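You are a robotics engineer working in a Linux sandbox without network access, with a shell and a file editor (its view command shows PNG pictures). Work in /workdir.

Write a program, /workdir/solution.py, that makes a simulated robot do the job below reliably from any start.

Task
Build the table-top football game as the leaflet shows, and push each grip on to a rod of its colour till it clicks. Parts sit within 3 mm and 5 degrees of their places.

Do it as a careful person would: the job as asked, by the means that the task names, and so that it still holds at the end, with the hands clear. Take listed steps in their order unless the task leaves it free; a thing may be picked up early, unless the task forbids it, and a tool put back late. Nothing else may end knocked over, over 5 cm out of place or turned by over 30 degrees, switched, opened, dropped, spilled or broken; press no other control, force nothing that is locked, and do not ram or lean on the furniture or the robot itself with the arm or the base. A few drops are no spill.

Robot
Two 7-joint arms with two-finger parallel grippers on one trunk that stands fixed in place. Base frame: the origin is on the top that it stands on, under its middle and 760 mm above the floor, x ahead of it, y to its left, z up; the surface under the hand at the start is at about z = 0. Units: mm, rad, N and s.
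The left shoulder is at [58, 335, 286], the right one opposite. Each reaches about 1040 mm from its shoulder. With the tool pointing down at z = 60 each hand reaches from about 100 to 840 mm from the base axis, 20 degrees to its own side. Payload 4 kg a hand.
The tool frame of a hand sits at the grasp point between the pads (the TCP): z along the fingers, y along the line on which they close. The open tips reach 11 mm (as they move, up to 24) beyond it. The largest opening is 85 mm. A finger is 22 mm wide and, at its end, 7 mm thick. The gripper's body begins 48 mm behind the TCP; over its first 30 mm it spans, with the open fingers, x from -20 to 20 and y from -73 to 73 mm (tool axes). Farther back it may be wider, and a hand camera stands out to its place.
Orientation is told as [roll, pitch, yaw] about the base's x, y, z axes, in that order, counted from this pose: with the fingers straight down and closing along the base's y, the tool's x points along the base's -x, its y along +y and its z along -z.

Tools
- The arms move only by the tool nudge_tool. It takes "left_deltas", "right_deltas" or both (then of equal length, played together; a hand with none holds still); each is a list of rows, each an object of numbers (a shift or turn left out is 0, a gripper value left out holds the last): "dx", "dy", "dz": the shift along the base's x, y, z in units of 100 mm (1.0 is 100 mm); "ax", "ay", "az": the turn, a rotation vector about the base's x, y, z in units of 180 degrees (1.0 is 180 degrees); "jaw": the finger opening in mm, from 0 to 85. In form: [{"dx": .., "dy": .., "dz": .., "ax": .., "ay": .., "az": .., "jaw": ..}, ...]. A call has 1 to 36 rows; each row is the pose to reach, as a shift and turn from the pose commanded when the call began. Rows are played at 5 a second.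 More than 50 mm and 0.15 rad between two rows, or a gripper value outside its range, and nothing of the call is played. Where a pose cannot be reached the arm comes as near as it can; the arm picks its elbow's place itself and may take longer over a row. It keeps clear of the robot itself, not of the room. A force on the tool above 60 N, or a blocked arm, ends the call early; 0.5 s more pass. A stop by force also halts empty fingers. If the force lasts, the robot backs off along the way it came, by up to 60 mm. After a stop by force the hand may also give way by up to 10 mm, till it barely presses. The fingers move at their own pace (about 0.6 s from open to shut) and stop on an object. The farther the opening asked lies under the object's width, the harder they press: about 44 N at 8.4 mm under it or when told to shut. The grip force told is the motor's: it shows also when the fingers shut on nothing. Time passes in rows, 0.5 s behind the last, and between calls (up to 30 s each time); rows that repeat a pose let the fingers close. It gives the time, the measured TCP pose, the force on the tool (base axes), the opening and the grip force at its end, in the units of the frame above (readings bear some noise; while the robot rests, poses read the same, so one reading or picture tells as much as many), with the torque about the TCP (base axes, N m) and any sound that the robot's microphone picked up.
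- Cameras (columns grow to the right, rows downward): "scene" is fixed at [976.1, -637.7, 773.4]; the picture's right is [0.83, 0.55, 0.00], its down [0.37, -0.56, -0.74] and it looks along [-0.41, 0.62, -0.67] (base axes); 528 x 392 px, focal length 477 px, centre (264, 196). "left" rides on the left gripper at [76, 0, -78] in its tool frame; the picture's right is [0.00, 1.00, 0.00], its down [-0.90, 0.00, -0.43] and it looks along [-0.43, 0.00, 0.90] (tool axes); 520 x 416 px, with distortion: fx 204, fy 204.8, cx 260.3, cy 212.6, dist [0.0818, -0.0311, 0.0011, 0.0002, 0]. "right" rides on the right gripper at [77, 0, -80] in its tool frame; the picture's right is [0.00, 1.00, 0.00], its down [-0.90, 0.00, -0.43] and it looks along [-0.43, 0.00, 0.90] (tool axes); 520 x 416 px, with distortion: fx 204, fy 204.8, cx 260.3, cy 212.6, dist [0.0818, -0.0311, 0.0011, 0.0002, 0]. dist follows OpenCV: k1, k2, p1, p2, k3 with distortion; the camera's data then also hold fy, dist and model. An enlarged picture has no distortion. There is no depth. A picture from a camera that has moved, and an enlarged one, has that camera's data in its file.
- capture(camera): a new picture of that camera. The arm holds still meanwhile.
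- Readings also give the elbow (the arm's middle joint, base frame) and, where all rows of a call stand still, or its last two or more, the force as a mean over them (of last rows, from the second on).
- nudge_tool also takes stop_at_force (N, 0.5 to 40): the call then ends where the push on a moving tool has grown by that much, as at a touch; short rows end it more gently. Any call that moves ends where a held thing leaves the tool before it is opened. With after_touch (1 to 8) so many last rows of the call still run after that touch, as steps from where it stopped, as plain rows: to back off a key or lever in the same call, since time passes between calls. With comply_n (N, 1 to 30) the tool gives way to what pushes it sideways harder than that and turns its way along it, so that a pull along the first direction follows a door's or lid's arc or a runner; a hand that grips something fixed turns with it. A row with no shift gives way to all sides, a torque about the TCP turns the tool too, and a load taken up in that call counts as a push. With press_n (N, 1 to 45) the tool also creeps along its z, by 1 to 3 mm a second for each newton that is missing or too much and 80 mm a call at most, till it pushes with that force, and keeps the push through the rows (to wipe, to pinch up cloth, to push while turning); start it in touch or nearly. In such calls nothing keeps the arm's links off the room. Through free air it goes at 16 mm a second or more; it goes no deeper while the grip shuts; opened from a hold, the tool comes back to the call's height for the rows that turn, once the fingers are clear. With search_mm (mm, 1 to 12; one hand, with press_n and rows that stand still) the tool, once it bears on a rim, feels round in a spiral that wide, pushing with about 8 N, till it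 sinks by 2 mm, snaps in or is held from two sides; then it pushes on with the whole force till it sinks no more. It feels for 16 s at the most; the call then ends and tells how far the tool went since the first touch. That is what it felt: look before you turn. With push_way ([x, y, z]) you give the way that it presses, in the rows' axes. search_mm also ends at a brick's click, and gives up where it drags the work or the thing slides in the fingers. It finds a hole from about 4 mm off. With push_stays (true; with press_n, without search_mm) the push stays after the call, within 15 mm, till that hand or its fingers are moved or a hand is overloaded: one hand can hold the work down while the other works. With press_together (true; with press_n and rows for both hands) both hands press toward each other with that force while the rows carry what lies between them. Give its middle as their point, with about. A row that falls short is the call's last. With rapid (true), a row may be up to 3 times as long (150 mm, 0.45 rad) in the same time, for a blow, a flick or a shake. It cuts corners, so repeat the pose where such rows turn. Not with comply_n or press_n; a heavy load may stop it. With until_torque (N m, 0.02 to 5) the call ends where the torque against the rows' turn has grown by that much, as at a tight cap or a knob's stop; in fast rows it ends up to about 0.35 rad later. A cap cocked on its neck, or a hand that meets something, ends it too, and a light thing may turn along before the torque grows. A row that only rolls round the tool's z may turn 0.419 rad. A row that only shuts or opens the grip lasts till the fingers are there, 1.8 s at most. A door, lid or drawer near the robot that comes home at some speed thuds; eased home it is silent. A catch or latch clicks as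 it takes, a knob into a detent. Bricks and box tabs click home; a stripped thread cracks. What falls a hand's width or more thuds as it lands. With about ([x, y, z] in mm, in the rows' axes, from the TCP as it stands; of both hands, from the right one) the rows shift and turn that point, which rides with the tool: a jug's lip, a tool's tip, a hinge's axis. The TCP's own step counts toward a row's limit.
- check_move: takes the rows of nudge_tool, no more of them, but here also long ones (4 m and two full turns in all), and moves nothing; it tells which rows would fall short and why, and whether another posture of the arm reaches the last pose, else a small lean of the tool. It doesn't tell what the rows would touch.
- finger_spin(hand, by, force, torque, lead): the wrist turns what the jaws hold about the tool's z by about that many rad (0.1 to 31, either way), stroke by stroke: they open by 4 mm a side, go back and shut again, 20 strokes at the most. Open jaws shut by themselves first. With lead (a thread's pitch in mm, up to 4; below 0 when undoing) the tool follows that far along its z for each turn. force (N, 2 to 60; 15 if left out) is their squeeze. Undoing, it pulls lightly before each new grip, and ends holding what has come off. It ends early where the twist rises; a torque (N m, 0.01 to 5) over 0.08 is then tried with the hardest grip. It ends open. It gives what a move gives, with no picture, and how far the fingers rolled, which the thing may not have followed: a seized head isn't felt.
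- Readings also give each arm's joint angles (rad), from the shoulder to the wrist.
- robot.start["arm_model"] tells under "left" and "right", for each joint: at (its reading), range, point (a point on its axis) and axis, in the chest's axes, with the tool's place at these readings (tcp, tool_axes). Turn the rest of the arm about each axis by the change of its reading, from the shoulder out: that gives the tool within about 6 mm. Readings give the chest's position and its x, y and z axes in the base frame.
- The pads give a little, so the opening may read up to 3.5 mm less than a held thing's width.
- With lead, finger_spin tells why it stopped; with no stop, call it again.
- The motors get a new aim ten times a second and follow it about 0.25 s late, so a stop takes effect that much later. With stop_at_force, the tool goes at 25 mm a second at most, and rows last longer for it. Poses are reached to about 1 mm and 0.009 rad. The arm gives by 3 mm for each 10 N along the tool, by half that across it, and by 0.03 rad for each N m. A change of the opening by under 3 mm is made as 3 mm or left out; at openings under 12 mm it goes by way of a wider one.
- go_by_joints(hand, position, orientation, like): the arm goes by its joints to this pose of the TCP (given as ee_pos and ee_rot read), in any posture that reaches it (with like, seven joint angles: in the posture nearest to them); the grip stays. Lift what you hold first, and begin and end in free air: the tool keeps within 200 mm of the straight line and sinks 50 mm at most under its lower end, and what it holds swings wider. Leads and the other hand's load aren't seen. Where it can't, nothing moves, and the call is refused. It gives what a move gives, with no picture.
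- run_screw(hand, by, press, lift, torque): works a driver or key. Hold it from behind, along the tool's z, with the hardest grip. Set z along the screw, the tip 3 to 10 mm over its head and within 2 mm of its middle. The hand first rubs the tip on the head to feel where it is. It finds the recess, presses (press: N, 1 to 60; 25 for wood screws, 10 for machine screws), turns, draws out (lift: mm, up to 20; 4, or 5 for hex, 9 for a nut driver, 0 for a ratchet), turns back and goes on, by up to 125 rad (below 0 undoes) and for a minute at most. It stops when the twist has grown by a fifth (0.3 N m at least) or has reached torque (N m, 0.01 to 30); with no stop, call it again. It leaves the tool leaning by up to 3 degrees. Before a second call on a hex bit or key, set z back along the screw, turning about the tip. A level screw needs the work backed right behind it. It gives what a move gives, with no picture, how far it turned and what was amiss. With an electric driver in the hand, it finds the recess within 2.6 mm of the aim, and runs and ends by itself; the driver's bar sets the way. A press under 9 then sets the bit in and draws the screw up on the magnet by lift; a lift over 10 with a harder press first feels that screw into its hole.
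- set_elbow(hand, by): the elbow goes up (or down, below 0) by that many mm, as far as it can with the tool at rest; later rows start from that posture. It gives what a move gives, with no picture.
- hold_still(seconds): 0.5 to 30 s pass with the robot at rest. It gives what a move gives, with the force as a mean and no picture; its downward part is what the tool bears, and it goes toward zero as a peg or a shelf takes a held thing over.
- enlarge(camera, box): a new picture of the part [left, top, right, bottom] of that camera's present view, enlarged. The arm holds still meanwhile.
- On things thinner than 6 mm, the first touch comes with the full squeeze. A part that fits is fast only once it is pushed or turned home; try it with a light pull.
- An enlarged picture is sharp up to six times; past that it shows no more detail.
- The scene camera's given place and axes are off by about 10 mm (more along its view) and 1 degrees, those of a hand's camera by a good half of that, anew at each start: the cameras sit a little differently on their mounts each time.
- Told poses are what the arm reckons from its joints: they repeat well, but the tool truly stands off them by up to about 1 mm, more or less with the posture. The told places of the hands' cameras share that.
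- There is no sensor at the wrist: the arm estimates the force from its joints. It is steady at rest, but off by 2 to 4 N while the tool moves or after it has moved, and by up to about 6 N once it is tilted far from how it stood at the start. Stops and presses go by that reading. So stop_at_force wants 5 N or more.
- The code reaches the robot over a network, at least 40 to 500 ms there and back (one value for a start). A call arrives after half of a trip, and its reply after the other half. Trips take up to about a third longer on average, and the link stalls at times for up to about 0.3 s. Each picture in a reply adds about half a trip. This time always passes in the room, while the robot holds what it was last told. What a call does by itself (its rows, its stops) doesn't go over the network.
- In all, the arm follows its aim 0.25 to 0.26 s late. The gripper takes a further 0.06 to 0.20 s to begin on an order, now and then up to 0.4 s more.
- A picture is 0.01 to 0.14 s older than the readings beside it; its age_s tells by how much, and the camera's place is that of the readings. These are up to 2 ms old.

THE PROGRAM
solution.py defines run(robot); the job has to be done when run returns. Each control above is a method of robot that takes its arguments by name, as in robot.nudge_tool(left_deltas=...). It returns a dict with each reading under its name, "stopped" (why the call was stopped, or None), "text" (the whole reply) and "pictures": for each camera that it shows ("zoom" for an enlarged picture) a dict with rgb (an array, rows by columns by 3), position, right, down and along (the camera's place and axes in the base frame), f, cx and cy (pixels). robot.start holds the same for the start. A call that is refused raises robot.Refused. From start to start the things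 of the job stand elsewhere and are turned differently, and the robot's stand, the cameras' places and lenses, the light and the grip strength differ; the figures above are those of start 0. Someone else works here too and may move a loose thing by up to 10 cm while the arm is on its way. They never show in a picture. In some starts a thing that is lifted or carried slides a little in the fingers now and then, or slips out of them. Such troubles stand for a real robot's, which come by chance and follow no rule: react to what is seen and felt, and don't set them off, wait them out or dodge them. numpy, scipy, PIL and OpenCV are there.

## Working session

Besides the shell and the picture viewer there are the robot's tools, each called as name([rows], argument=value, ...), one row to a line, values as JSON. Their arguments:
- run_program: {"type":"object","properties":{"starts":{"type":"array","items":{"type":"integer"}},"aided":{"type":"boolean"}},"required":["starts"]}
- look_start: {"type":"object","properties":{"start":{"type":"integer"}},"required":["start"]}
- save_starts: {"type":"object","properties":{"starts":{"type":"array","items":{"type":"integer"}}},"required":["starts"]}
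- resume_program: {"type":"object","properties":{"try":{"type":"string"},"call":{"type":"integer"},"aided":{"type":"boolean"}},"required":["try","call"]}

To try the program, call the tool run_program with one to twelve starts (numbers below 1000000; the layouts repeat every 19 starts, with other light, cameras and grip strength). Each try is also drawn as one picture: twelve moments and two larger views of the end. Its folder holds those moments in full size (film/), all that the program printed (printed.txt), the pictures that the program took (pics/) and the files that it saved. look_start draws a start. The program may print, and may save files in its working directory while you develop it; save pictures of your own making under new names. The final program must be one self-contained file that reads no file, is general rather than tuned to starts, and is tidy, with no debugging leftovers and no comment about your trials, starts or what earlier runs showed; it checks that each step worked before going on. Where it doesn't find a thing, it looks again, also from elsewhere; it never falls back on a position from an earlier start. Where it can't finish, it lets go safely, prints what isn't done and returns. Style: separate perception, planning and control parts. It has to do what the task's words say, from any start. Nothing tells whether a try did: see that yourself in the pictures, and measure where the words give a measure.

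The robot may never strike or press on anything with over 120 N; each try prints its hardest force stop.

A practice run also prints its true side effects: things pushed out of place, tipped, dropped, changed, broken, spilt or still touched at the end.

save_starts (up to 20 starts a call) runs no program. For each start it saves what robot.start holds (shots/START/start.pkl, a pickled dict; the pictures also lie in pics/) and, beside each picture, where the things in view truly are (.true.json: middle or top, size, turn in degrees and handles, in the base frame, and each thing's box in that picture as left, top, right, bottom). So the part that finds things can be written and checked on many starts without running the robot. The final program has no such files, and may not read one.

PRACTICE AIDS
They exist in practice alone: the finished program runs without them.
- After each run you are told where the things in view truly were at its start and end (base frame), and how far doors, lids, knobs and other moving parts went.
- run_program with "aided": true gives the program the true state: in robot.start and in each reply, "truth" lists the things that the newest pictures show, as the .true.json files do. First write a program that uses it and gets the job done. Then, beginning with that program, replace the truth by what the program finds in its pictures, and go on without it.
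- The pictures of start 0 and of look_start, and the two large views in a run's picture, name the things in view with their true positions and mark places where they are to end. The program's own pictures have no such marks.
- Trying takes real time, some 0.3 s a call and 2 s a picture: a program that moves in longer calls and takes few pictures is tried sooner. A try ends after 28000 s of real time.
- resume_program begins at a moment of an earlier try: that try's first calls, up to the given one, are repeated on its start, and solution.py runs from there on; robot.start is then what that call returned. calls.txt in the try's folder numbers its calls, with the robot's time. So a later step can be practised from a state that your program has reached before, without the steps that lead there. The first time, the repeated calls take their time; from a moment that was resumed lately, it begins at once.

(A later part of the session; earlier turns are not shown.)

View /workdir/v/a.png

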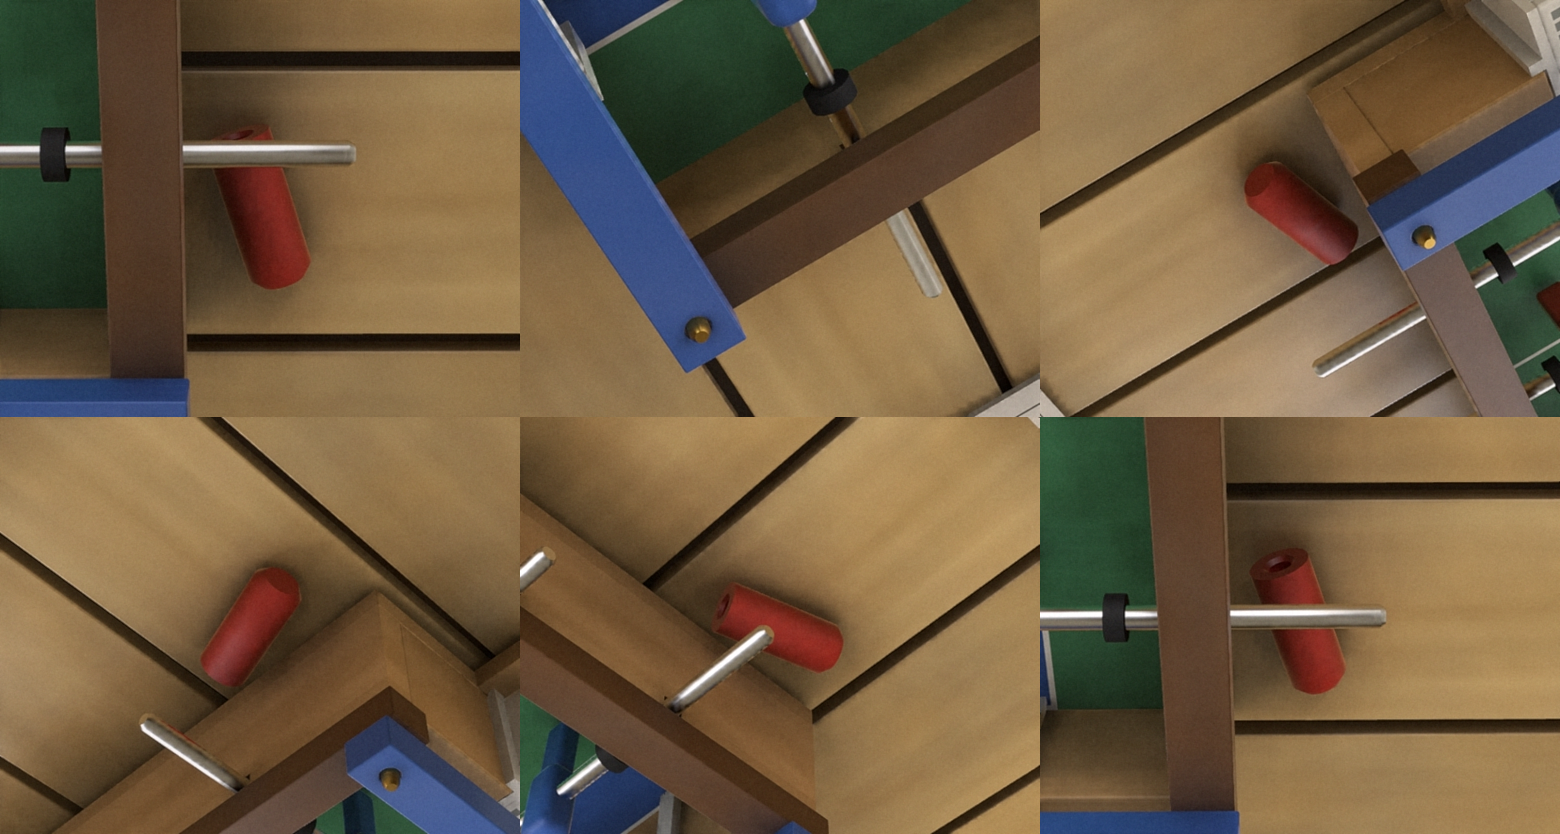

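```bash
cd /workdir && ls && wc -l src/* && cat build.sh
```

```text
D0.npy
X1.npy
__pycache__
bak
build.sh
dev_chaos.py
dev_exp1.py
dev_grip.py
dev_phys.py
dev_rec.py
dev_state.py
dev_survey.py
devlib.py
devtruth.py
ed.py
exp.py
geo1.py
geo2.py
geo3.py
geo4.py
geo5.py
kin0.py
lib0.py
mkstate.py
mont.py
mz.py
pics
replay.py
runs
shots
show.sh
solution.py
src
start0
t1.py
t_all.py
t_cal.py
t_case.py
t_dbg.py
t_find.py
t_fit.py
t_goal.py
t_held.py
t_ik.py
t_load.py
t_map.py
t_mask.py
t_ov.py
t_over.py
t_plan.py
t_refit.py
t_rod.py
t_shape.py
t_slips.py
t_stock.py
t_stray.py
t_track.py
t_why.py
v
   151 src/a_geometry.py
   191 src/b_kit.py
    44 src/c_hand.py
   105 src/d_view.py
   211 src/e_fit.py
   208 src/e_gfind.py
   119 src/e_hstray.py
    77 src/f_arm.py
   145 src/g_grasps.py
   272 src/h_planner.py
   181 src/h_tchooser.py
   207 src/i_control.py
   219 src/j_lookout.py
   282 src/k_builder.py
  2412 total
#!/bin/bash
# build.sh [dev files...]
cd /workdir; cat src/[a-z]_*.py "$@" > solution.py; python3 -m py_compile solution.py && wc -l solution.py
```

```bash
cd /workdir && cat src/a_geometry* src/b_kit* src/c_hand*
```

```text
"""Builds the table-top football game in the order of its leaflet.

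Lengths are in mm, angles in rad unless a name says otherwise, and a pose is a 4 x 4 matrix.
The parts of this file: geometry, the kit, the hand, perception, planning, control, the job.
"""
import contextlib
import functools
import itertools
from collections import namedtuple

import cv2
import numpy as np
from scipy import ndimage
from scipy.optimize import least_squares
from scipy.spatial import cKDTree
from scipy.spatial.transform import Rotation


class Trouble(Exception):
    """A step did not work; the text says why."""


# ======================================================================================
# Geometry
# ======================================================================================

X, Y, Z = np.eye(3)


def pose(rotation=np.eye(3), position=(0, 0, 0)):
    matrix = np.eye(4)
    matrix[:3, :3], matrix[:3, 3] = rotation, position
    return matrix


def shift(x=0.0, y=0.0, z=0.0):
    return pose(position=(x, y, z))


def turn(axis, degrees):
    return pose(Rotation.from_rotvec(np.radians(degrees) * axis).as_matrix())


def inverse(matrix):
    return pose(matrix[:3, :3].T, -matrix[:3, :3].T @ matrix[:3, 3])


def apply(matrix, points):
    return np.asarray(points, float) @ matrix[:3, :3].T + matrix[:3, 3]


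def spread(poses, points):
    """The same points in each of many poses."""
    return points @ poses[:, :3, :3].transpose(0, 2, 1) + poses[:, None, :3, 3]


def from_vector(vector):
    """The pose of a shift and a rotation vector, six numbers in all."""
    return pose(Rotation.from_rotvec(vector[3:]).as_matrix(), vector[:3])


def to_vector(matrix):
    return np.r_[matrix[:3, 3], Rotation.from_matrix(matrix[:3, :3]).as_rotvec()]


def moved(matrix, offset):
    """The pose shifted along the base's axes."""
    return pose(position=offset) @ matrix


def apart(a, b):
    """The distance and the angle (degrees) between two poses."""
    vector = to_vector(inverse(a) @ b)
    return np.linalg.norm(vector[:3]), np.degrees(np.linalg.norm(vector[3:]))


def between(a, b, share):
    return a @ from_vector(to_vector(inverse(a) @ b) * share)


def heading(vector):
    """The direction of a vector as seen from above, in degrees."""
    return np.degrees(np.arctan2(vector[1], vector[0]))


def levelled(matrix, z):
    """The upright pose at that height that is most like a pose."""
    return shift(*matrix[:2, 3], z) @ turn(Z, heading(matrix[:3, 0]))


def unit(vectors):
    return vectors / np.maximum(np.linalg.norm(vectors, axis=-1, keepdims=True), 1e-9)


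def corners(xs, ys, zs):
    return np.array(list(itertools.product(xs, ys, zs)), float)


def lattice(low, high, steps):
    """The points of a regular grid."""
    return np.stack(np.meshgrid(*map(np.arange, low, high, steps)), -1).reshape(-1, 3).astype(float)


def ring(radius, count=32):
    angles = np.arange(count) * 2 * np.pi / count
    return radius * np.c_[np.cos(angles), np.sin(angles)]


def lathed(*stations):
    """Points of a round body along x, from (x, radius) pairs."""
    return np.vstack([np.c_[np.full(32, x), ring(radius)] for x, radius in stations])


class Box(namedtuple("Box", "frame half")):
    """A box, given by the pose of its middle and half of its size."""

    @classmethod
    def spanning(cls, xs, ys, zs):
        low, high = np.sort([xs, ys, zs], axis=1).T
        return cls(pose(position=(low + high) / 2), (high - low) / 2)

    def placed(self, matrix):
        return Box(matrix @ self.frame, self.half)

    def corners(self):
        return apply(self.frame, corners(*[(-h, h) for h in self.half]))

    def edge_points(self, spacing):
        """Points along the twelve edges."""
        axes = [np.linspace(-h, h, int(2 * h / spacing) + 2) for h in self.half]
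        grid = corners(*axes)
        return apply(self.frame, grid[np.isclose(np.abs(grid), self.half).sum(1) >= 2])

    def distance(self, points):
        """How far points lie outside of the box; below 0 within it."""
        over = np.abs(apply(inverse(self.frame), points)) - self.half
        return np.linalg.norm(np.maximum(over, 0), axis=-1) + np.minimum(over.max(-1), 0)


def blocked(eye, points, boxes, margin=1.5):
    """Which points lie behind one of the boxes, as seen from the eye."""
    behind = np.zeros(len(points), bool)
    for box in boxes:
        origin = apply(inverse(box.frame), eye)
        rays = apply(inverse(box.frame), points) - origin + 1e-9
        crossings = (np.multiply.outer([-1, 1], box.half + margin) - origin)[:, None] / rays
        enters, leaves = crossings.min(0).max(1), crossings.max(0).min(1)
        behind |= (0 < enters) & (enters < leaves) & (enters < 1 - 3 * margin / np.linalg.norm(rays, axis=1))
    return behind


# ======================================================================================
# The kit: the shapes of its parts, and where the leaflet puts them
# ======================================================================================

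Solid = namedtuple("Solid", "colour points")  # a convex piece whose outline can be seen


def points_on(lines):
    """Evenly spaced points on lines that are given by their ends, and the direction at each."""
    starts, ends = np.array(lines, float).reshape(-1, 2, 3).transpose(1, 0, 2)
    counts = (np.linalg.norm(ends - starts, axis=1) / 2.5).astype(int).clip(1)
    index = np.repeat(np.arange(len(counts)), counts)
    shares = np.array([(step + 0.5) / count for count in counts for step in range(count)])
    return starts[index] + (ends - starts)[index] * shares[:, None], unit(ends - starts)[index]


class Kind:
    """One sort of thing, in its own axes: z is up, x is its long way."""

    def __init__(self, name, colour, boxes, solids=(), lines=(), rest=0.0, margin=1.5):
        self.name, self.colour, self.boxes = name, colour, boxes
        self.rest, self.margin = rest, margin  # the origin's height at rest; the berth that the hands give it
        self.solids = solids or [Solid(colour, box.corners()) for box in boxes]
        self.marks, self.ways = points_on(lines)  # points on its white lines, and the lines' directions there
        self.points = np.vstack([box.corners() for box in boxes])
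        self.hull = Box.spanning(*zip(self.points.min(0), self.points.max(0)))
        self.size = 2 * self.hull.half


FLOOR_Z, WALL_Z, PIN_Z, ROD_Z = 12.1, 54.0, 82.0, 49.0
PIN_X, PIN_Y = 143.0, 80.0
GOAL_AREA_X = 123.2
HOLDER_SLOTS = (-67.5, -22.5, 22.5, 67.5)
ROD_TIP, ROD_TAIL, COLLAR_X = 125.0, -105.0, 59.5
GRIP_HALF, GRIP_RADIUS, GRIP_DEPTH = 20.0, 8.0, 18.5


def case_kind():
    """The case: x runs from the red end to the blue one, the origin is on the table."""
    lines = [((0, -72), (0, -27)), ((0, -20), (0, 20)), ((0, 27), (0, 72))]
    boxes = [Box.spanning((-150, 150), (-85, 85), (0, FLOOR_Z)), Box.spanning((-176, 176), (-36, 36), (0, FLOOR_Z))]
    for end in (-1, 1):
        arc = [(23.3 * end * np.cos(a), 23.3 * np.sin(a)) for a in np.linspace(-1.35, 1.35, 19)]
        lines += list(zip(arc, arc[1:])) + [((107.2 * end, -31), (107.2 * end, 31))]
        boxes.append(Box.spanning((-150, 150), (75 * end, 85 * end), (0, WALL_Z)))
        for side in (-1, 1):
            lines.append(((110 * end, 33.7 * side), (136 * end, 33.7 * side)))
            boxes.append(Box.spanning((140 * end, 150 * end), (28 * side, 75 * side), (0, WALL_Z)))
            boxes.append(Box.spanning((-2.5, 2.5), (-2.5, 2.5), (WALL_Z, PIN_Z)).placed(shift(PIN_X * end, PIN_Y * side)))
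    kind = Kind("case", "green", boxes, lines=np.pad(lines, ((0, 0), (0, 0), (0, 1)), constant_values=FLOOR_Z))
    kind.solids = []
    return kind


def goal_kind():
    """A goal: its mouth faces -x, and the two ribs of each side take the end wall between them."""
    depth, width, height = (-16.9, 16.9), (-27.5, 27.5), (-20.5, 20.5)
    ribs = [Box.spanning(xs, (27 * side, 32 * side), height) for xs in ((-16.9, -13.4), (-2.6, 1.1)) for side in (-1, 1)]
    walls = [Box.spanning(depth, (25 * side, 27.5 * side), height) for side in (-1, 1)]
    walls += [Box.spanning((14.4, 16.9), width, height), Box.spanning(depth, width, (18, 20.5))]
    net = []  # the threads between the meshes of the roof and of the back
    for first, along in (((-8.0, 0, 20.4), 4.03 * X), ((17.2, 0, -14.6), 5.13 * Z)):
        for row, column in itertools.product(range(6), range(10)):
            mesh = first + row * along + 4.41 * (column - 4.5) * Y
            net += [(mesh + along / 2 - Y, mesh + along / 2 + Y)] * (row < 5)
            net += [(mesh + 2.205 * Y - unit(along), mesh + 2.205 * Y + unit(along))] * (column < 9)
    solids = [Solid("white", box.corners()) for box in walls + ribs]
    return Kind("goal", "white", [Box.spanning(depth, width, height)] + ribs, solids, net, rest=20.5)


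def strip_kind(name, colour, length):
    """A side rail or an end bar, with a hole near each end."""
    box = Box.spanning((-length / 2, length / 2), (-8, 8), (-6, 6))
    holes = [Solid("hole", np.c_[ring(3.0) + (end * (length / 2 - 9), 0), np.full(32, 6)]) for end in (-1, 1)]
    return Kind(name, colour, [box], [Solid(colour, box.corners())] + holes, rest=6.0)


def rod_kind(name, colour, men):
    """A rod: the origin is midway between its collars, and the end that takes the grip is at +x."""
    boxes = [Box.spanning((ROD_TAIL, ROD_TIP), (-3, 3), (-3, 3))]
    solids = [Solid("steel", lathed((ROD_TAIL, 1.8), (ROD_TAIL + 1, 2.7), (ROD_TIP - 1, 2.7), (ROD_TIP, 1.8)))]
    for x in (-COLLAR_X, COLLAR_X):
        boxes.append(Box.spanning((x - 2.5, x + 2.5), (-6, 6), (-6, 6)))
        solids.append(Solid("black", lathed((x - 2.5, 6), (x + 2.5, 6))))
    for x in men:
        boxes.append(Box.spanning((x - 7, x + 7), (-6, 6), (-34, 16)))
        solids.append(Solid(colour, rounded((14, 12, 28), 3.8) + (x, 0, 2)))
        solids.append(Solid(colour, rounded((10, 8, 26), 1.5) + (x, 0, -21)))
    kind = Kind(name, colour, boxes, solids, rest=43.0)
    kind.men = men
    return kind


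def rounded(size, radius):
    """Points of a box with rounded edges."""
    ball = radius * unit(corners(*[(0, 0.5, 1)] * 3)[1:])
    return np.vstack([(np.array(size) / 2 - radius + ball) * signs for signs in corners(*[(-1, 1)] * 3)])


def grip_kind(colour):
    """A grip: its hole is at -x, and its other end is bevelled."""
    body = lathed((-GRIP_HALF, 8.4), (GRIP_HALF - 3, 8.4), (GRIP_HALF, 6))
    box = Box.spanning((-GRIP_HALF, GRIP_HALF), *[(-GRIP_RADIUS, GRIP_RADIUS)] * 2)
    return Kind(colour + " grip", colour, [box], [Solid(colour, body)], rest=GRIP_RADIUS)


def leaflet_kind():
    """The leaflet on its stand: its lower edge is the y axis, and it leans back towards -x."""
    board = Box.spanning((-3, 0), (-210, 210), (0, 305)).placed(turn(Y, -30))
    foot = Box.spanning((-193, 0), (-210, 210), (0, 4))
    return Kind("leaflet", "white", [board, foot], [Solid("lit white", board.corners())], margin=12)


CASE, GOAL, LEAFLET = case_kind(), goal_kind(), leaflet_kind()
HOLDER = Kind("rod holder", "brown", [Box.spanning(xs, (-88, 88), (0, top)) for xs, top in
                                      (((-85, 85), 6), ((-85, -75), 45), ((75, 85), 45))], margin=4)
STAND = Kind("robot's stand", "white", [Box.spanning((-65, 65), (-65, 65), (0, 350))], margin=15)
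RAIL = strip_kind("side rail", "brown", 304)
RED_BAR, BLUE_BAR = strip_kind("red end bar", "red", 178), strip_kind("blue end bar", "blue", 178)
RED_DEFENCE, RED_ATTACK = rod_kind("red defence rod", "red", (-28, 28)), rod_kind("red attack rod", "red", (-44, 0, 44))
BLUE_DEFENCE, BLUE_ATTACK = rod_kind("blue defence rod", "blue", (-28, 28)), rod_kind("blue attack rod", "blue", (-44, 0, 44))
RED_GRIP, BLUE_GRIP = grip_kind("red"), grip_kind("blue")
STRIPS = (RAIL, RED_BAR, BLUE_BAR)
RODS = (RED_DEFENCE, RED_ATTACK, BLUE_DEFENCE, BLUE_ATTACK)
GRIPS = (RED_GRIP, BLUE_GRIP)
PARTS = (GOAL,) + RODS + STRIPS + GRIPS
GRIP_OF = {kind: RED_GRIP if kind.colour == "red" else BLUE_GRIP for kind in RODS}
STOCK = {LEAFLET: 1, **dict.fromkeys(RODS, 1), HOLDER: 1, GOAL: 2, RAIL: 2, RED_BAR: 1, BLUE_BAR: 1, RED_GRIP: 2, BLUE_GRIP: 2}


class Thing:
    """A thing in the room, with what is believed of it."""

    def __init__(self, kind, where, base=None):
        self.kind, self.pose = kind, where
        self.base = base  # the thing that it has been fitted to
        self.sure = True  # false from when a hand goes for it till it has been left as was meant
        self.conviction = 0.0  # how much has been seen that says it faces this way and not the opposite one

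    def boxes(self):
        return [box.placed(self.pose) for box in self.kind.boxes]

    def points(self):
        return apply(self.pose, self.kind.points)

    def is_astray(self):
        """Whether it is a loose part that does not lie as such parts are laid out."""
        return self.kind in PARTS and self.base is None and (self.pose[2, 2] < 0.999 or abs(self.pose[2, 3] - self.kind.rest) > 3)


def boxes_of(things):
    return [box for thing in things for box in thing.boxes()]


class Table:
    """What is believed to be on the table."""

    def __init__(self):
        self.things, self.case = [], None
        self.outline = None  # of an area that is known to be table top

    def loose(self, kind):
        return [thing for thing in self.things if thing.kind is kind and thing.base is None]

    def fitted(self, kind):
        return [thing for thing in self.things if thing.kind is kind and thing.base is not None]

    def fitted_at(self, kind, where):
        """The thing of a kind that has been fitted at about that pose; None if there is none."""
        return next((thing for thing in self.fitted(kind) if apart(thing.pose, where)[0] < 30), None)

    def besides(self, *left_out):
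        return [thing for thing in self.things if thing not in left_out]

    def move(self, thing, where):
        """Gives a thing a new pose, along with all that is fitted to it."""
        for other in self.things:
            if other.base is thing:
                self.move(other, where @ inverse(thing.pose) @ other.pose)
        thing.pose = where

    @contextlib.contextmanager
    def supposing(self, things):
        """For a while, the table holds these things instead."""
        present, self.things = self.things, things
        try:
            yield
        finally:
            self.things = present


# ======================================================================================
# The hand: its shape in the tool's axes
# ======================================================================================

SIDES = ("left", "right")
TOOL_DOWN = turn(Y, 180)  # the pose from which the robot counts roll, pitch and yaw
CAMERA_MOUNT = shift(77.0, 0, -79.65) @ turn(Y, -25.5) @ turn(Z, 90)  # as the robot reckons it
FINGER_HALF, FULLY_OPEN = 11.0, 85


def tip_reach(opening):
    """How far the fingertips reach beyond the TCP; they swing back as they open."""
    return np.sqrt(57.15 ** 2 - (opening / 2 - 4.6) ** 2) - 32.85


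def finger_boxes(opening):
    """The pad, its carrier and the knuckles of both fingers."""
    tip, boxes = tip_reach(opening), []
    for side in (-1, 1):
        for half, thick, front, back in ((FINGER_HALF, 7.2, 0, 38), (8, 14.2, 6, 38), (19.5, 31, 38, tip + 48)):
            boxes.append(Box.spanning((-half, half), (side * opening / 2, side * (opening / 2 + thick)), (tip - back, tip - front)))
    return boxes


def hand_boxes(tool, opening):
    """What the hand's own camera sees of it."""
    return [box.placed(tool) for box in finger_boxes(opening) + [Box.spanning((-17, 17), (-70, 70), (-70, -48))]]


def hand_bulk(opening):
    """Spheres (x, y, z, radius) that cover the hand's palm, body and cameras."""
    palm = [(0, share * min(43 + opening / 6, 52), -68, 21) for share in (-1, -0.5, 0, 0.5, 1)]
    body = [(0, 0, z, 41) for z in (-105, -135, -165)] + [(-42, 0, -100, 25)]
    return np.array(palm + body + [(82, 0, -98, 26)] + [(58, y, -152, 26) for y in (-28, 0, 28)], float)


@functools.lru_cache(maxsize=None)
def hand_spheres(opening):
    """Spheres that cover the hand, as centres and radii; the fingers' edges are points."""
    points = np.vstack([box.edge_points(spacing) for box, spacing in zip(finger_boxes(opening), (5, 6, 12) * 2)])
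    spheres = np.vstack([np.c_[points, np.zeros(len(points))], hand_bulk(opening)])
    return spheres[:, :3], spheres[:, 3]
```

```bash
cd /workdir && cat src/d_view* src/e_fit*
```

```text
# ======================================================================================
# Perception
# ======================================================================================

WORKSPACE = (-100, 1100), (-900, 900)  # the part of the table that the hands can get to


class View:
    """One picture without distortion, and the camera that took it."""

    def __init__(self, picture, correction=np.eye(4), gains=None):
        axes = np.column_stack([picture["right"], picture["down"], picture["along"]])
        self.told = pose(Rotation.from_matrix(axes).as_matrix(), picture["position"])
        self.camera = self.told @ correction
        self.tool = self.told @ inverse(CAMERA_MOUNT)  # the pose of the hand, if the camera is on one
        self.eye = self.camera[:3, 3]
        self.focal, self.centre = picture["f"], np.array([picture["cx"], picture["cy"]]) - 0.5
        image = cv2.GaussianBlur(picture["rgb"].astype(np.float32), (0, 0), 0.7)
        self.gains = white_balance(image) if gains is None else gains
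        self.image = image * self.gains
        self.hidden = np.zeros(self.image.shape[:2], bool)
        self._masks = {}

    def project(self, points):
        """Pixels of points, and how many pixels a millimetre spans there."""
        local = apply(inverse(self.camera), points)
        scale = self.focal / np.maximum(local[..., 2], 1.0)
        return local[..., :2] * scale[..., None] + self.centre, scale

    def on_level(self, pixels, z):
        """The points at height z that pixels show."""
        rays = np.c_[(np.atleast_2d(pixels) - self.centre) / self.focal, np.ones(len(np.atleast_2d(pixels)))]
        rays = rays @ self.camera[:3, :3].T
        return self.eye + rays * ((z - self.eye[2]) / np.minimum(rays[:, 2:], -0.05))

    def cover(self, solids, margin):
        """Which pixels convex solids (arrays of points) cover, with a margin in mm."""
        mask = np.zeros(self.hidden.shape, np.uint8)
        for points in solids:
            pixels, scale = self.project(points)
            if np.median(scale) < self.focal / 10:
                hull = cv2.convexHull(np.clip(pixels, -2e4, 2e4).round().astype(np.int32))
                cv2.fillConvexPoly(mask, hull, 1)
                cv2.polylines(mask, [hull], True, 1, int(min(2 * margin * np.median(scale), 200)) + 1)
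        return mask > 0

    def sample(self, layer, points):
        """For points, the values of a true-or-false layer of this picture; false at its rim and beyond."""
        pixels = np.clip(self.project(points)[0].round(), 0, np.array(layer.shape[::-1]) - 1).astype(int)
        return np.pad(layer[4:-4, 4:-4], 4)[pixels[:, 1], pixels[:, 0]]

    def shows(self, points, cover=()):
        """Which points are in the picture, and neither behind the hand nor behind one of some boxes."""
        return self.sample(~self.hidden, points) & ~blocked(self.eye, points, cover)

    def mask(self, colour):
        """Which pixels have a colour."""
        if colour not in self._masks:
            self._masks[colour] = colour_mask(self.image, colour)
        return self._masks[colour]

    def read(self, layer, pixels, outside=0.0):
        """The values of a layer of this picture at pixels."""
        grid = np.asarray(pixels, np.float32).reshape(len(pixels), -1, 2)
        values = cv2.remap(layer.astype(np.float32, copy=False), grid, None, cv2.INTER_LINEAR, borderValue=[outside] * 4)
        return values.reshape(np.shape(pixels)[:-1] + layer.shape[2:])


def tints(image):
    """How much redder than green, how much greener than blue, and how light each pixel is."""
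    red, green, blue = np.log(image + 8).transpose(2, 0, 1)
    return red - green, green - blue, image.mean(2)


def white_balance(image):
    """The gains that bring a wide picture to standard light, going by the wood of the table and the case."""
    warm, yellow, light = tints(image)
    wood = (np.abs(yellow - 0.45) < 0.25) & (np.abs(warm - 0.25) < 0.17) & (warm < yellow - 0.05) & (light > 60)
    if wood.mean() < 0.02:
        return np.ones(3, np.float32)
    return np.float32([180, 142, 93]) / np.median(image[wood & (light >= np.median(light[wood]))], axis=0)


def colour_mask(image, colour):
    warm, yellow, light = tints(image)
    rules = {
        "red": lambda: (warm - yellow > 0.36) & (warm > 0.42),
        "blue": lambda: (yellow < -0.12) & (warm + yellow < -0.3),
        "green": lambda: (warm < -0.15) & (yellow > 0.12),
        "white": lambda: (warm + yellow < 0.42) & (np.abs(warm) < 0.22) & (yellow > -0.2) & (light > 40),
        "lit white": lambda: rules["white"]() & (light > 135),
        "brown": lambda: (np.abs(warm - yellow - 0.25 * np.log(light / 138 + 0.01) - 0.35) < 0.35) & (warm > 0.2) & (light < 115),
        "lit brown": lambda: rules["brown"]() & (warm - yellow > -0.09) & (light > 40),
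        "black": lambda: (np.abs(warm + yellow) < 0.35) & (np.abs(warm) < 0.2) & (light < 85),
        "steel": lambda: (np.abs(warm + yellow) < 0.5) & (np.abs(warm) < 0.25) & (light > 45),
        "hole": lambda: light < 0.8 * ndimage.median_filter(light[::4, ::4], 25).repeat(4, 0).repeat(4, 1)[:len(light), :light.shape[1]],
    }
    return rules[colour]()


def lit(colour):
    """The name of a colour as it looks in full light, where nothing else is like it."""
    return "lit " + colour if colour in ("white", "brown") else colour


# ---- Fitting a known shape to a picture ------------------------------------------------

Fit = namedtuple("Fit", "pose information support seen")
Leeway = namedtuple("Leeway", "frame spread")  # how far a pose may be off, in the axes of a frame


def on_table(where):
    return Leeway(pose(position=where[:3, 3]), (60, 60, 0.8, 0.003, 0.003, 1))


def anywhere(where):
    return Leeway(pose(position=where[:3, 3]), (60, 60, 30, 0.3, 0.3, 1))


def near(where):
    return Leeway(pose(position=where[:3, 3]), (3, 3, 0.8, 0.003, 0.003, 0.015))


def in_notches(where):
    return Leeway(where, (8, 1.5, 0.4, 0.1, 0.002, 0.008))


def in_fingers(pads):
    return Leeway(pads, (1.5, 0.4, 1.5, 0.01, 0.015, 0.01))


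def outline_samples(view, kind, where):
    """Points on the outlines of a thing's solids: the points, their outward normals, and colours."""
    hulls = []
    for solid in kind.solids:
        if solid.colour == "hole" and unit(view.eye - where[:3, 3]) @ where[:3, 2] < 0.15:
            continue
        points = apply(where, solid.points)
        pixels = view.project(points)[0].astype(np.float32)
        order = cv2.convexHull(pixels, returnPoints=False)[:, 0]
        hulls.append((solid.colour, points[order], pixels[order]))
    samples = []
    for colour, points, pixels in hulls:
        ends, steps = np.roll(points, -1, 0), np.roll(pixels, -1, 0) - pixels
        lengths = np.linalg.norm(ends - points, axis=1) * np.minimum(view.project(points)[1], view.project(ends)[1])
        lengths = np.minimum(lengths, np.linalg.norm(steps, axis=1))
        marks = np.r_[0, np.cumsum(lengths)]
        along = np.arange(0.5, marks[-1], max(2.0 if colour == "hole" else 4.0, marks[-1] / 600))
        edge = np.searchsorted(marks, along) - 1
        spots = points[edge] + (ends - points)[edge] * ((along - marks[edge]) / lengths[edge])[:, None]
        normals = unit(steps[edge] @ [[0, -1], [1, 0]])
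        beyond = view.project(spots)[0] + 1.5 * normals
        free = np.ones(len(spots), bool)
        for other_colour, _, other in hulls:
            if other is not pixels and "hole" not in (colour, other_colour):
                free &= ~within(other, beyond)
        samples.append((spots[free], normals[free], colour))
    return samples


def within(hull, pixels):
    normals = (np.roll(hull, -1, 0) - hull) @ [[0, -1], [1, 0]]
    return (pixels @ normals.T < (hull * normals).sum(1)).all(1)


def line_samples(view, kind, where):
    """Points on the white lines that a thing shows, and the lines' normals in the picture."""
    shown = ~blocked(apply(inverse(where), view.eye), kind.marks, kind.boxes)
    points, ahead = apply(where, kind.marks[shown]), apply(where, (kind.marks + kind.ways)[shown])
    return points, unit((view.project(ahead)[0] - view.project(points)[0]) @ [[0, -1], [1, 0]])


def measure_offsets(view, points, normals, colour, reach):
    """How far along each normal (pixels) the picture shows the edge or line, and how like the right one it is (0 to 1)."""
    pixels, scale = view.project(points)
    limits = np.maximum(reach * scale, 2.5)[:, None]
    width = max(0.7 * np.median(scale), 0.8)
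    steps = np.arange(-1, 1.001, 1 / np.ceil(2 * min(limits.max(), 90) + 8 * width + 8))
    steps *= (len(steps) - 1) / 4
    grid = pixels[:, None] + steps[:, None] * normals[:, None]
    if colour == "line":
        profile = view.read(view.image.min(2), grid)
        strength = sharpness = -ndimage.gaussian_filter1d(profile, 2 * width, order=2) * (2 * width) ** 2
        likeness = 1.0 * (strength > 0.09 * profile) * (strength > 5)
    else:
        profile = view.read(view.image, grid)  # its root brings out edges in the shade, but shifts each to its dark side
        strength, sharpness = (np.linalg.norm(ndimage.gaussian_filter1d(profile ** power, 1.6, axis=1, order=1), axis=2) for power in (0.5, 1.2))
        coloured = view.read(view.mask(colour), grid)
        inside = (np.roll(coloured, 4, 1) > 0.5) | (np.roll(coloured, max(int(3 * width), 4), 1) > 0.5)
        glare = 0.1 * (reach < 1) * (strength > 0.12)  # close to the outline, a clear edge will do without the colour
        likeness = (strength > 0.05) * np.maximum(inside, glare) * (1 - 0.8 * np.roll(coloured, -5, 1))
    peak = (sharpness >= np.roll(sharpness, 1, 1)) & (sharpness > np.roll(sharpness, -1, 1)) & (np.abs(steps) <= limits)
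    merit = strength * likeness * peak * (1 - 0.6 * (steps / limits) ** 2)
    best, rows = merit.argmax(1).clip(1, len(steps) - 2), np.arange(len(points))
    before, here, after = (sharpness[rows, best + k] for k in (-1, 0, 1))
    offsets = steps[best] + 0.25 * (before - after) / np.minimum(before - 2 * here + after, -1e-9)
    return np.where(merit[rows, best] > 0, (offsets, likeness[rows, best]), 0.0)


class Match:
    """The edges and lines that one view shows close to where a thing's would be."""

    def __init__(self, view, kind, where, cover, reach):
        groups = outline_samples(view, kind, where)
        if len(kind.marks) and (not groups or reach < 2 < view.project(where[:3, 3])[1]):
            groups.append((*line_samples(view, kind, where), "line"))
        found = [(np.zeros((0, 3)), np.zeros((0, 2)), [], [], np.zeros(0, str))]
        for points, normals, colour in groups:
            shown = view.shows(points, cover)
            if shown.any():
                points, normals = points[shown], normals[shown]
                found.append((points, normals, *measure_offsets(view, points, normals, colour, reach), np.full(len(points), colour)))
        points, self.normals, offsets, self.likeness, colours = (np.concatenate(column) for column in zip(*found))
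        self.view, self.local = view, apply(inverse(where), points)
        self.seen = len(points) / max(sum(len(group[0]) for group in groups), 1)
        self.aims = view.project(points)[0] + offsets[:, None] * self.normals
        self.errors = np.select([colours == "line", colours == "steel"], [0.06, 0.3], 0.15)
        # Neighbouring points err alike, so that many of them count for a few only.
        valid, on_line = self.likeness > 0, colours == "line"
        self.shares = valid * np.where(on_line, 80 / max(np.sum(valid & on_line), 80), 16 / max(np.sum(valid & ~on_line), 32))

    def misses(self, where):
        """For a pose: the points, how far each is from what was found for it (mm), and the pixels in a mm there."""
        points = apply(where, self.local)
        pixels, scale = self.view.project(points)
        return points, ((self.aims - pixels) * self.normals).sum(1) / scale, scale

    def equations(self, where, frame, tolerance):
        """The normal equations for a shift and a turn in a frame's axes, with little weight on wide misses."""
        points, misses, scale = self.misses(where)
        depthwise = -(self.normals * (self.view.project(points)[0] - self.view.centre)).sum(1) / self.view.focal
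        slopes = np.c_[self.normals, depthwise] @ self.view.camera[:3, :3].T @ frame[:3, :3]
        slopes = np.c_[slopes, np.cross(apply(inverse(frame), points), slopes)]
        doubts = (misses / np.maximum(np.maximum(tolerance, 2 * self.errors), 0.5 / scale)) ** 2
        weights = self.shares / ((0.3 / scale) ** 2 + self.errors ** 2) / (1 + doubts) ** 2
        return slopes.T @ (slopes * weights[:, None]), slopes.T @ (weights * misses)

    def tally(self, where):
        """For each way that an edge may run, how many points there are and how many of them are borne out."""
        _, misses, scale = self.misses(where)
        close = np.abs(misses) < np.maximum(np.maximum(0.4, 2 * self.errors), 1 / scale)
        ways = np.square(self.normals @ ring(1, 24)[:12].T) ** 2
        return ways.sum(0), (close * self.likeness ** 0.2) @ ways


def fit(views, kind, start, leeway, cover=(), reaches=(5, 3, 1.5, 0.8, 0.6)):
    """The pose at which a thing's outlines and lines match some views best.

    The boxes in cover hide what lies behind them. Of the result, seen is the share of the outline that
    is in view. Support is the share of that which is borne out, with much weight on the edges of
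    the direction that does worst: so a bar that is misplaced along its length has little."""
    prior = np.diag(1 / np.square(leeway.spread))
    anchor, change, where = inverse(leeway.frame) @ start, np.zeros(6), start
    for reach in reaches:
        matches = [Match(view, kind, where, cover, reach) for view in views]
        seen = max(match.seen for match in matches)
        if sum(np.count_nonzero(match.likeness) for match in matches) < 8:
            return Fit(where, prior, 0.0, seen)
        for tolerance in reach * np.array([1.0, 0.6, 0.4, 0.3]):
            pivot = leeway.frame @ shift(*change[:3])
            information, pull = map(sum, zip((prior, -prior @ change), *(match.equations(where, pivot, tolerance) for match in matches)))
            step = np.linalg.solve(information, pull)
            change = np.r_[change[:3] + step[:3], (Rotation.from_rotvec(step[3:]) * Rotation.from_rotvec(change[3:])).as_rotvec()]
            where = leeway.frame @ from_vector(change) @ anchor
    counts, borne = np.array([match.tally(where) for match in matches]).transpose(1, 0, 2)
    worst = ((borne + 0.3) / (counts + 1.5)).min(1)
    return Fit(where, information, (borne.sum() / counts.sum() + np.average(worst, weights=counts.sum(1))) / 2, seen)


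def fit_in_fingers(view, kind, start, pads):
    """The pose of a thing that may have slid or tipped between the pads: the one that is borne out best for the least change."""
    def attempt(slide, reaches):
        guess = pads @ shift(slide[0], 0, slide[1]) @ turn(Y, slide[2]) @ inverse(pads) @ start
        found = fit([view], kind, guess, in_fingers(pads), (), reaches)
        x, _, z, _, tip, _ = to_vector(inverse(pads) @ found.pose @ inverse(start) @ pads)
        return found.support - 0.012 * np.linalg.norm([x, max(z, -3 * z), np.degrees(tip)]), (x, z, np.degrees(tip)), found

    tries = [attempt((0, 0, 0), (0.8, 0.6, 0.5))] + [attempt((0, down, 0), (2, 1, 0.6, 0.5)) for down in (0, 3, 6, 10)]
    if max(merit for merit, _, _ in tries) < 0.6:
        tries += [attempt(slide, (4, 2, 1, 0.6, 0.5)) for slide in itertools.product((0, -6, 6), (0, 7), (0, -5, 5))]
    _, slide, _ = max(tries, key=lambda entry: entry[0])
    tries += [attempt(slide, (1, 0.6, 0.5))]
    return max(tries, key=lambda entry: entry[0])[2]


def hole_agrees(view, where):
    """Whether the end of a grip that faces the camera shows a hole just where the pose says so."""
    eye = apply(inverse(where), view.eye)
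    if abs(eye[0]) - GRIP_HALF < 0.15 * np.linalg.norm(eye):
        return True
    spots = corners(np.sign(eye[0]) * GRIP_HALF + np.arange(-1.5, 1.6, 0.25), (-5.3, 0, 5.3), (-0.5, 0.5))
    left, middle, right = view.read(view.image.mean(2), view.project(apply(where, spots))[0]).reshape(-1, 3, 2).mean(2).T
    return (np.min(middle / np.minimum(left, right)) < 0.73) == (eye[0] < 0)


def solve_mount(views, fits):
    """How the camera truly sits on its mount, from views of the case that the hand took turned in several ways."""
    arm_error = np.diag(np.square([0.25, 0.25, 0.25, 0.001, 0.001, 0.001]))
    whiten = [np.linalg.cholesky(np.linalg.inv(np.linalg.inv(found.information) + arm_error)).T for found in fits]
    seen = [inverse(view.camera) @ found.pose for view, found in zip(views, fits)]

    def case_of(unknown):
        return shift(*unknown[6:9]) @ turn(Z, unknown[9])

    def misses(unknown):
        case, rows = case_of(unknown), [unknown[:3] / 15, unknown[3:6] / 0.02, unknown[8:9] / 0.4]
        for view, local, weight in zip(views, seen, whiten):
            where = view.told @ from_vector(unknown[:6]) @ local
            rows.append(weight @ np.r_[where[:3, 3] - case[:3, 3], Rotation.from_matrix(where[:3, :3] @ case[:3, :3].T).as_rotvec()])
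        return np.concatenate(rows)

    last = fits[-1].pose
    result = least_squares(misses, np.r_[np.zeros(6), last[:2, 3], 0, heading(last[:3, 0])], x_scale="jac")
    return from_vector(result.x[:6]), case_of(result.x), np.abs(result.fun).max()
```

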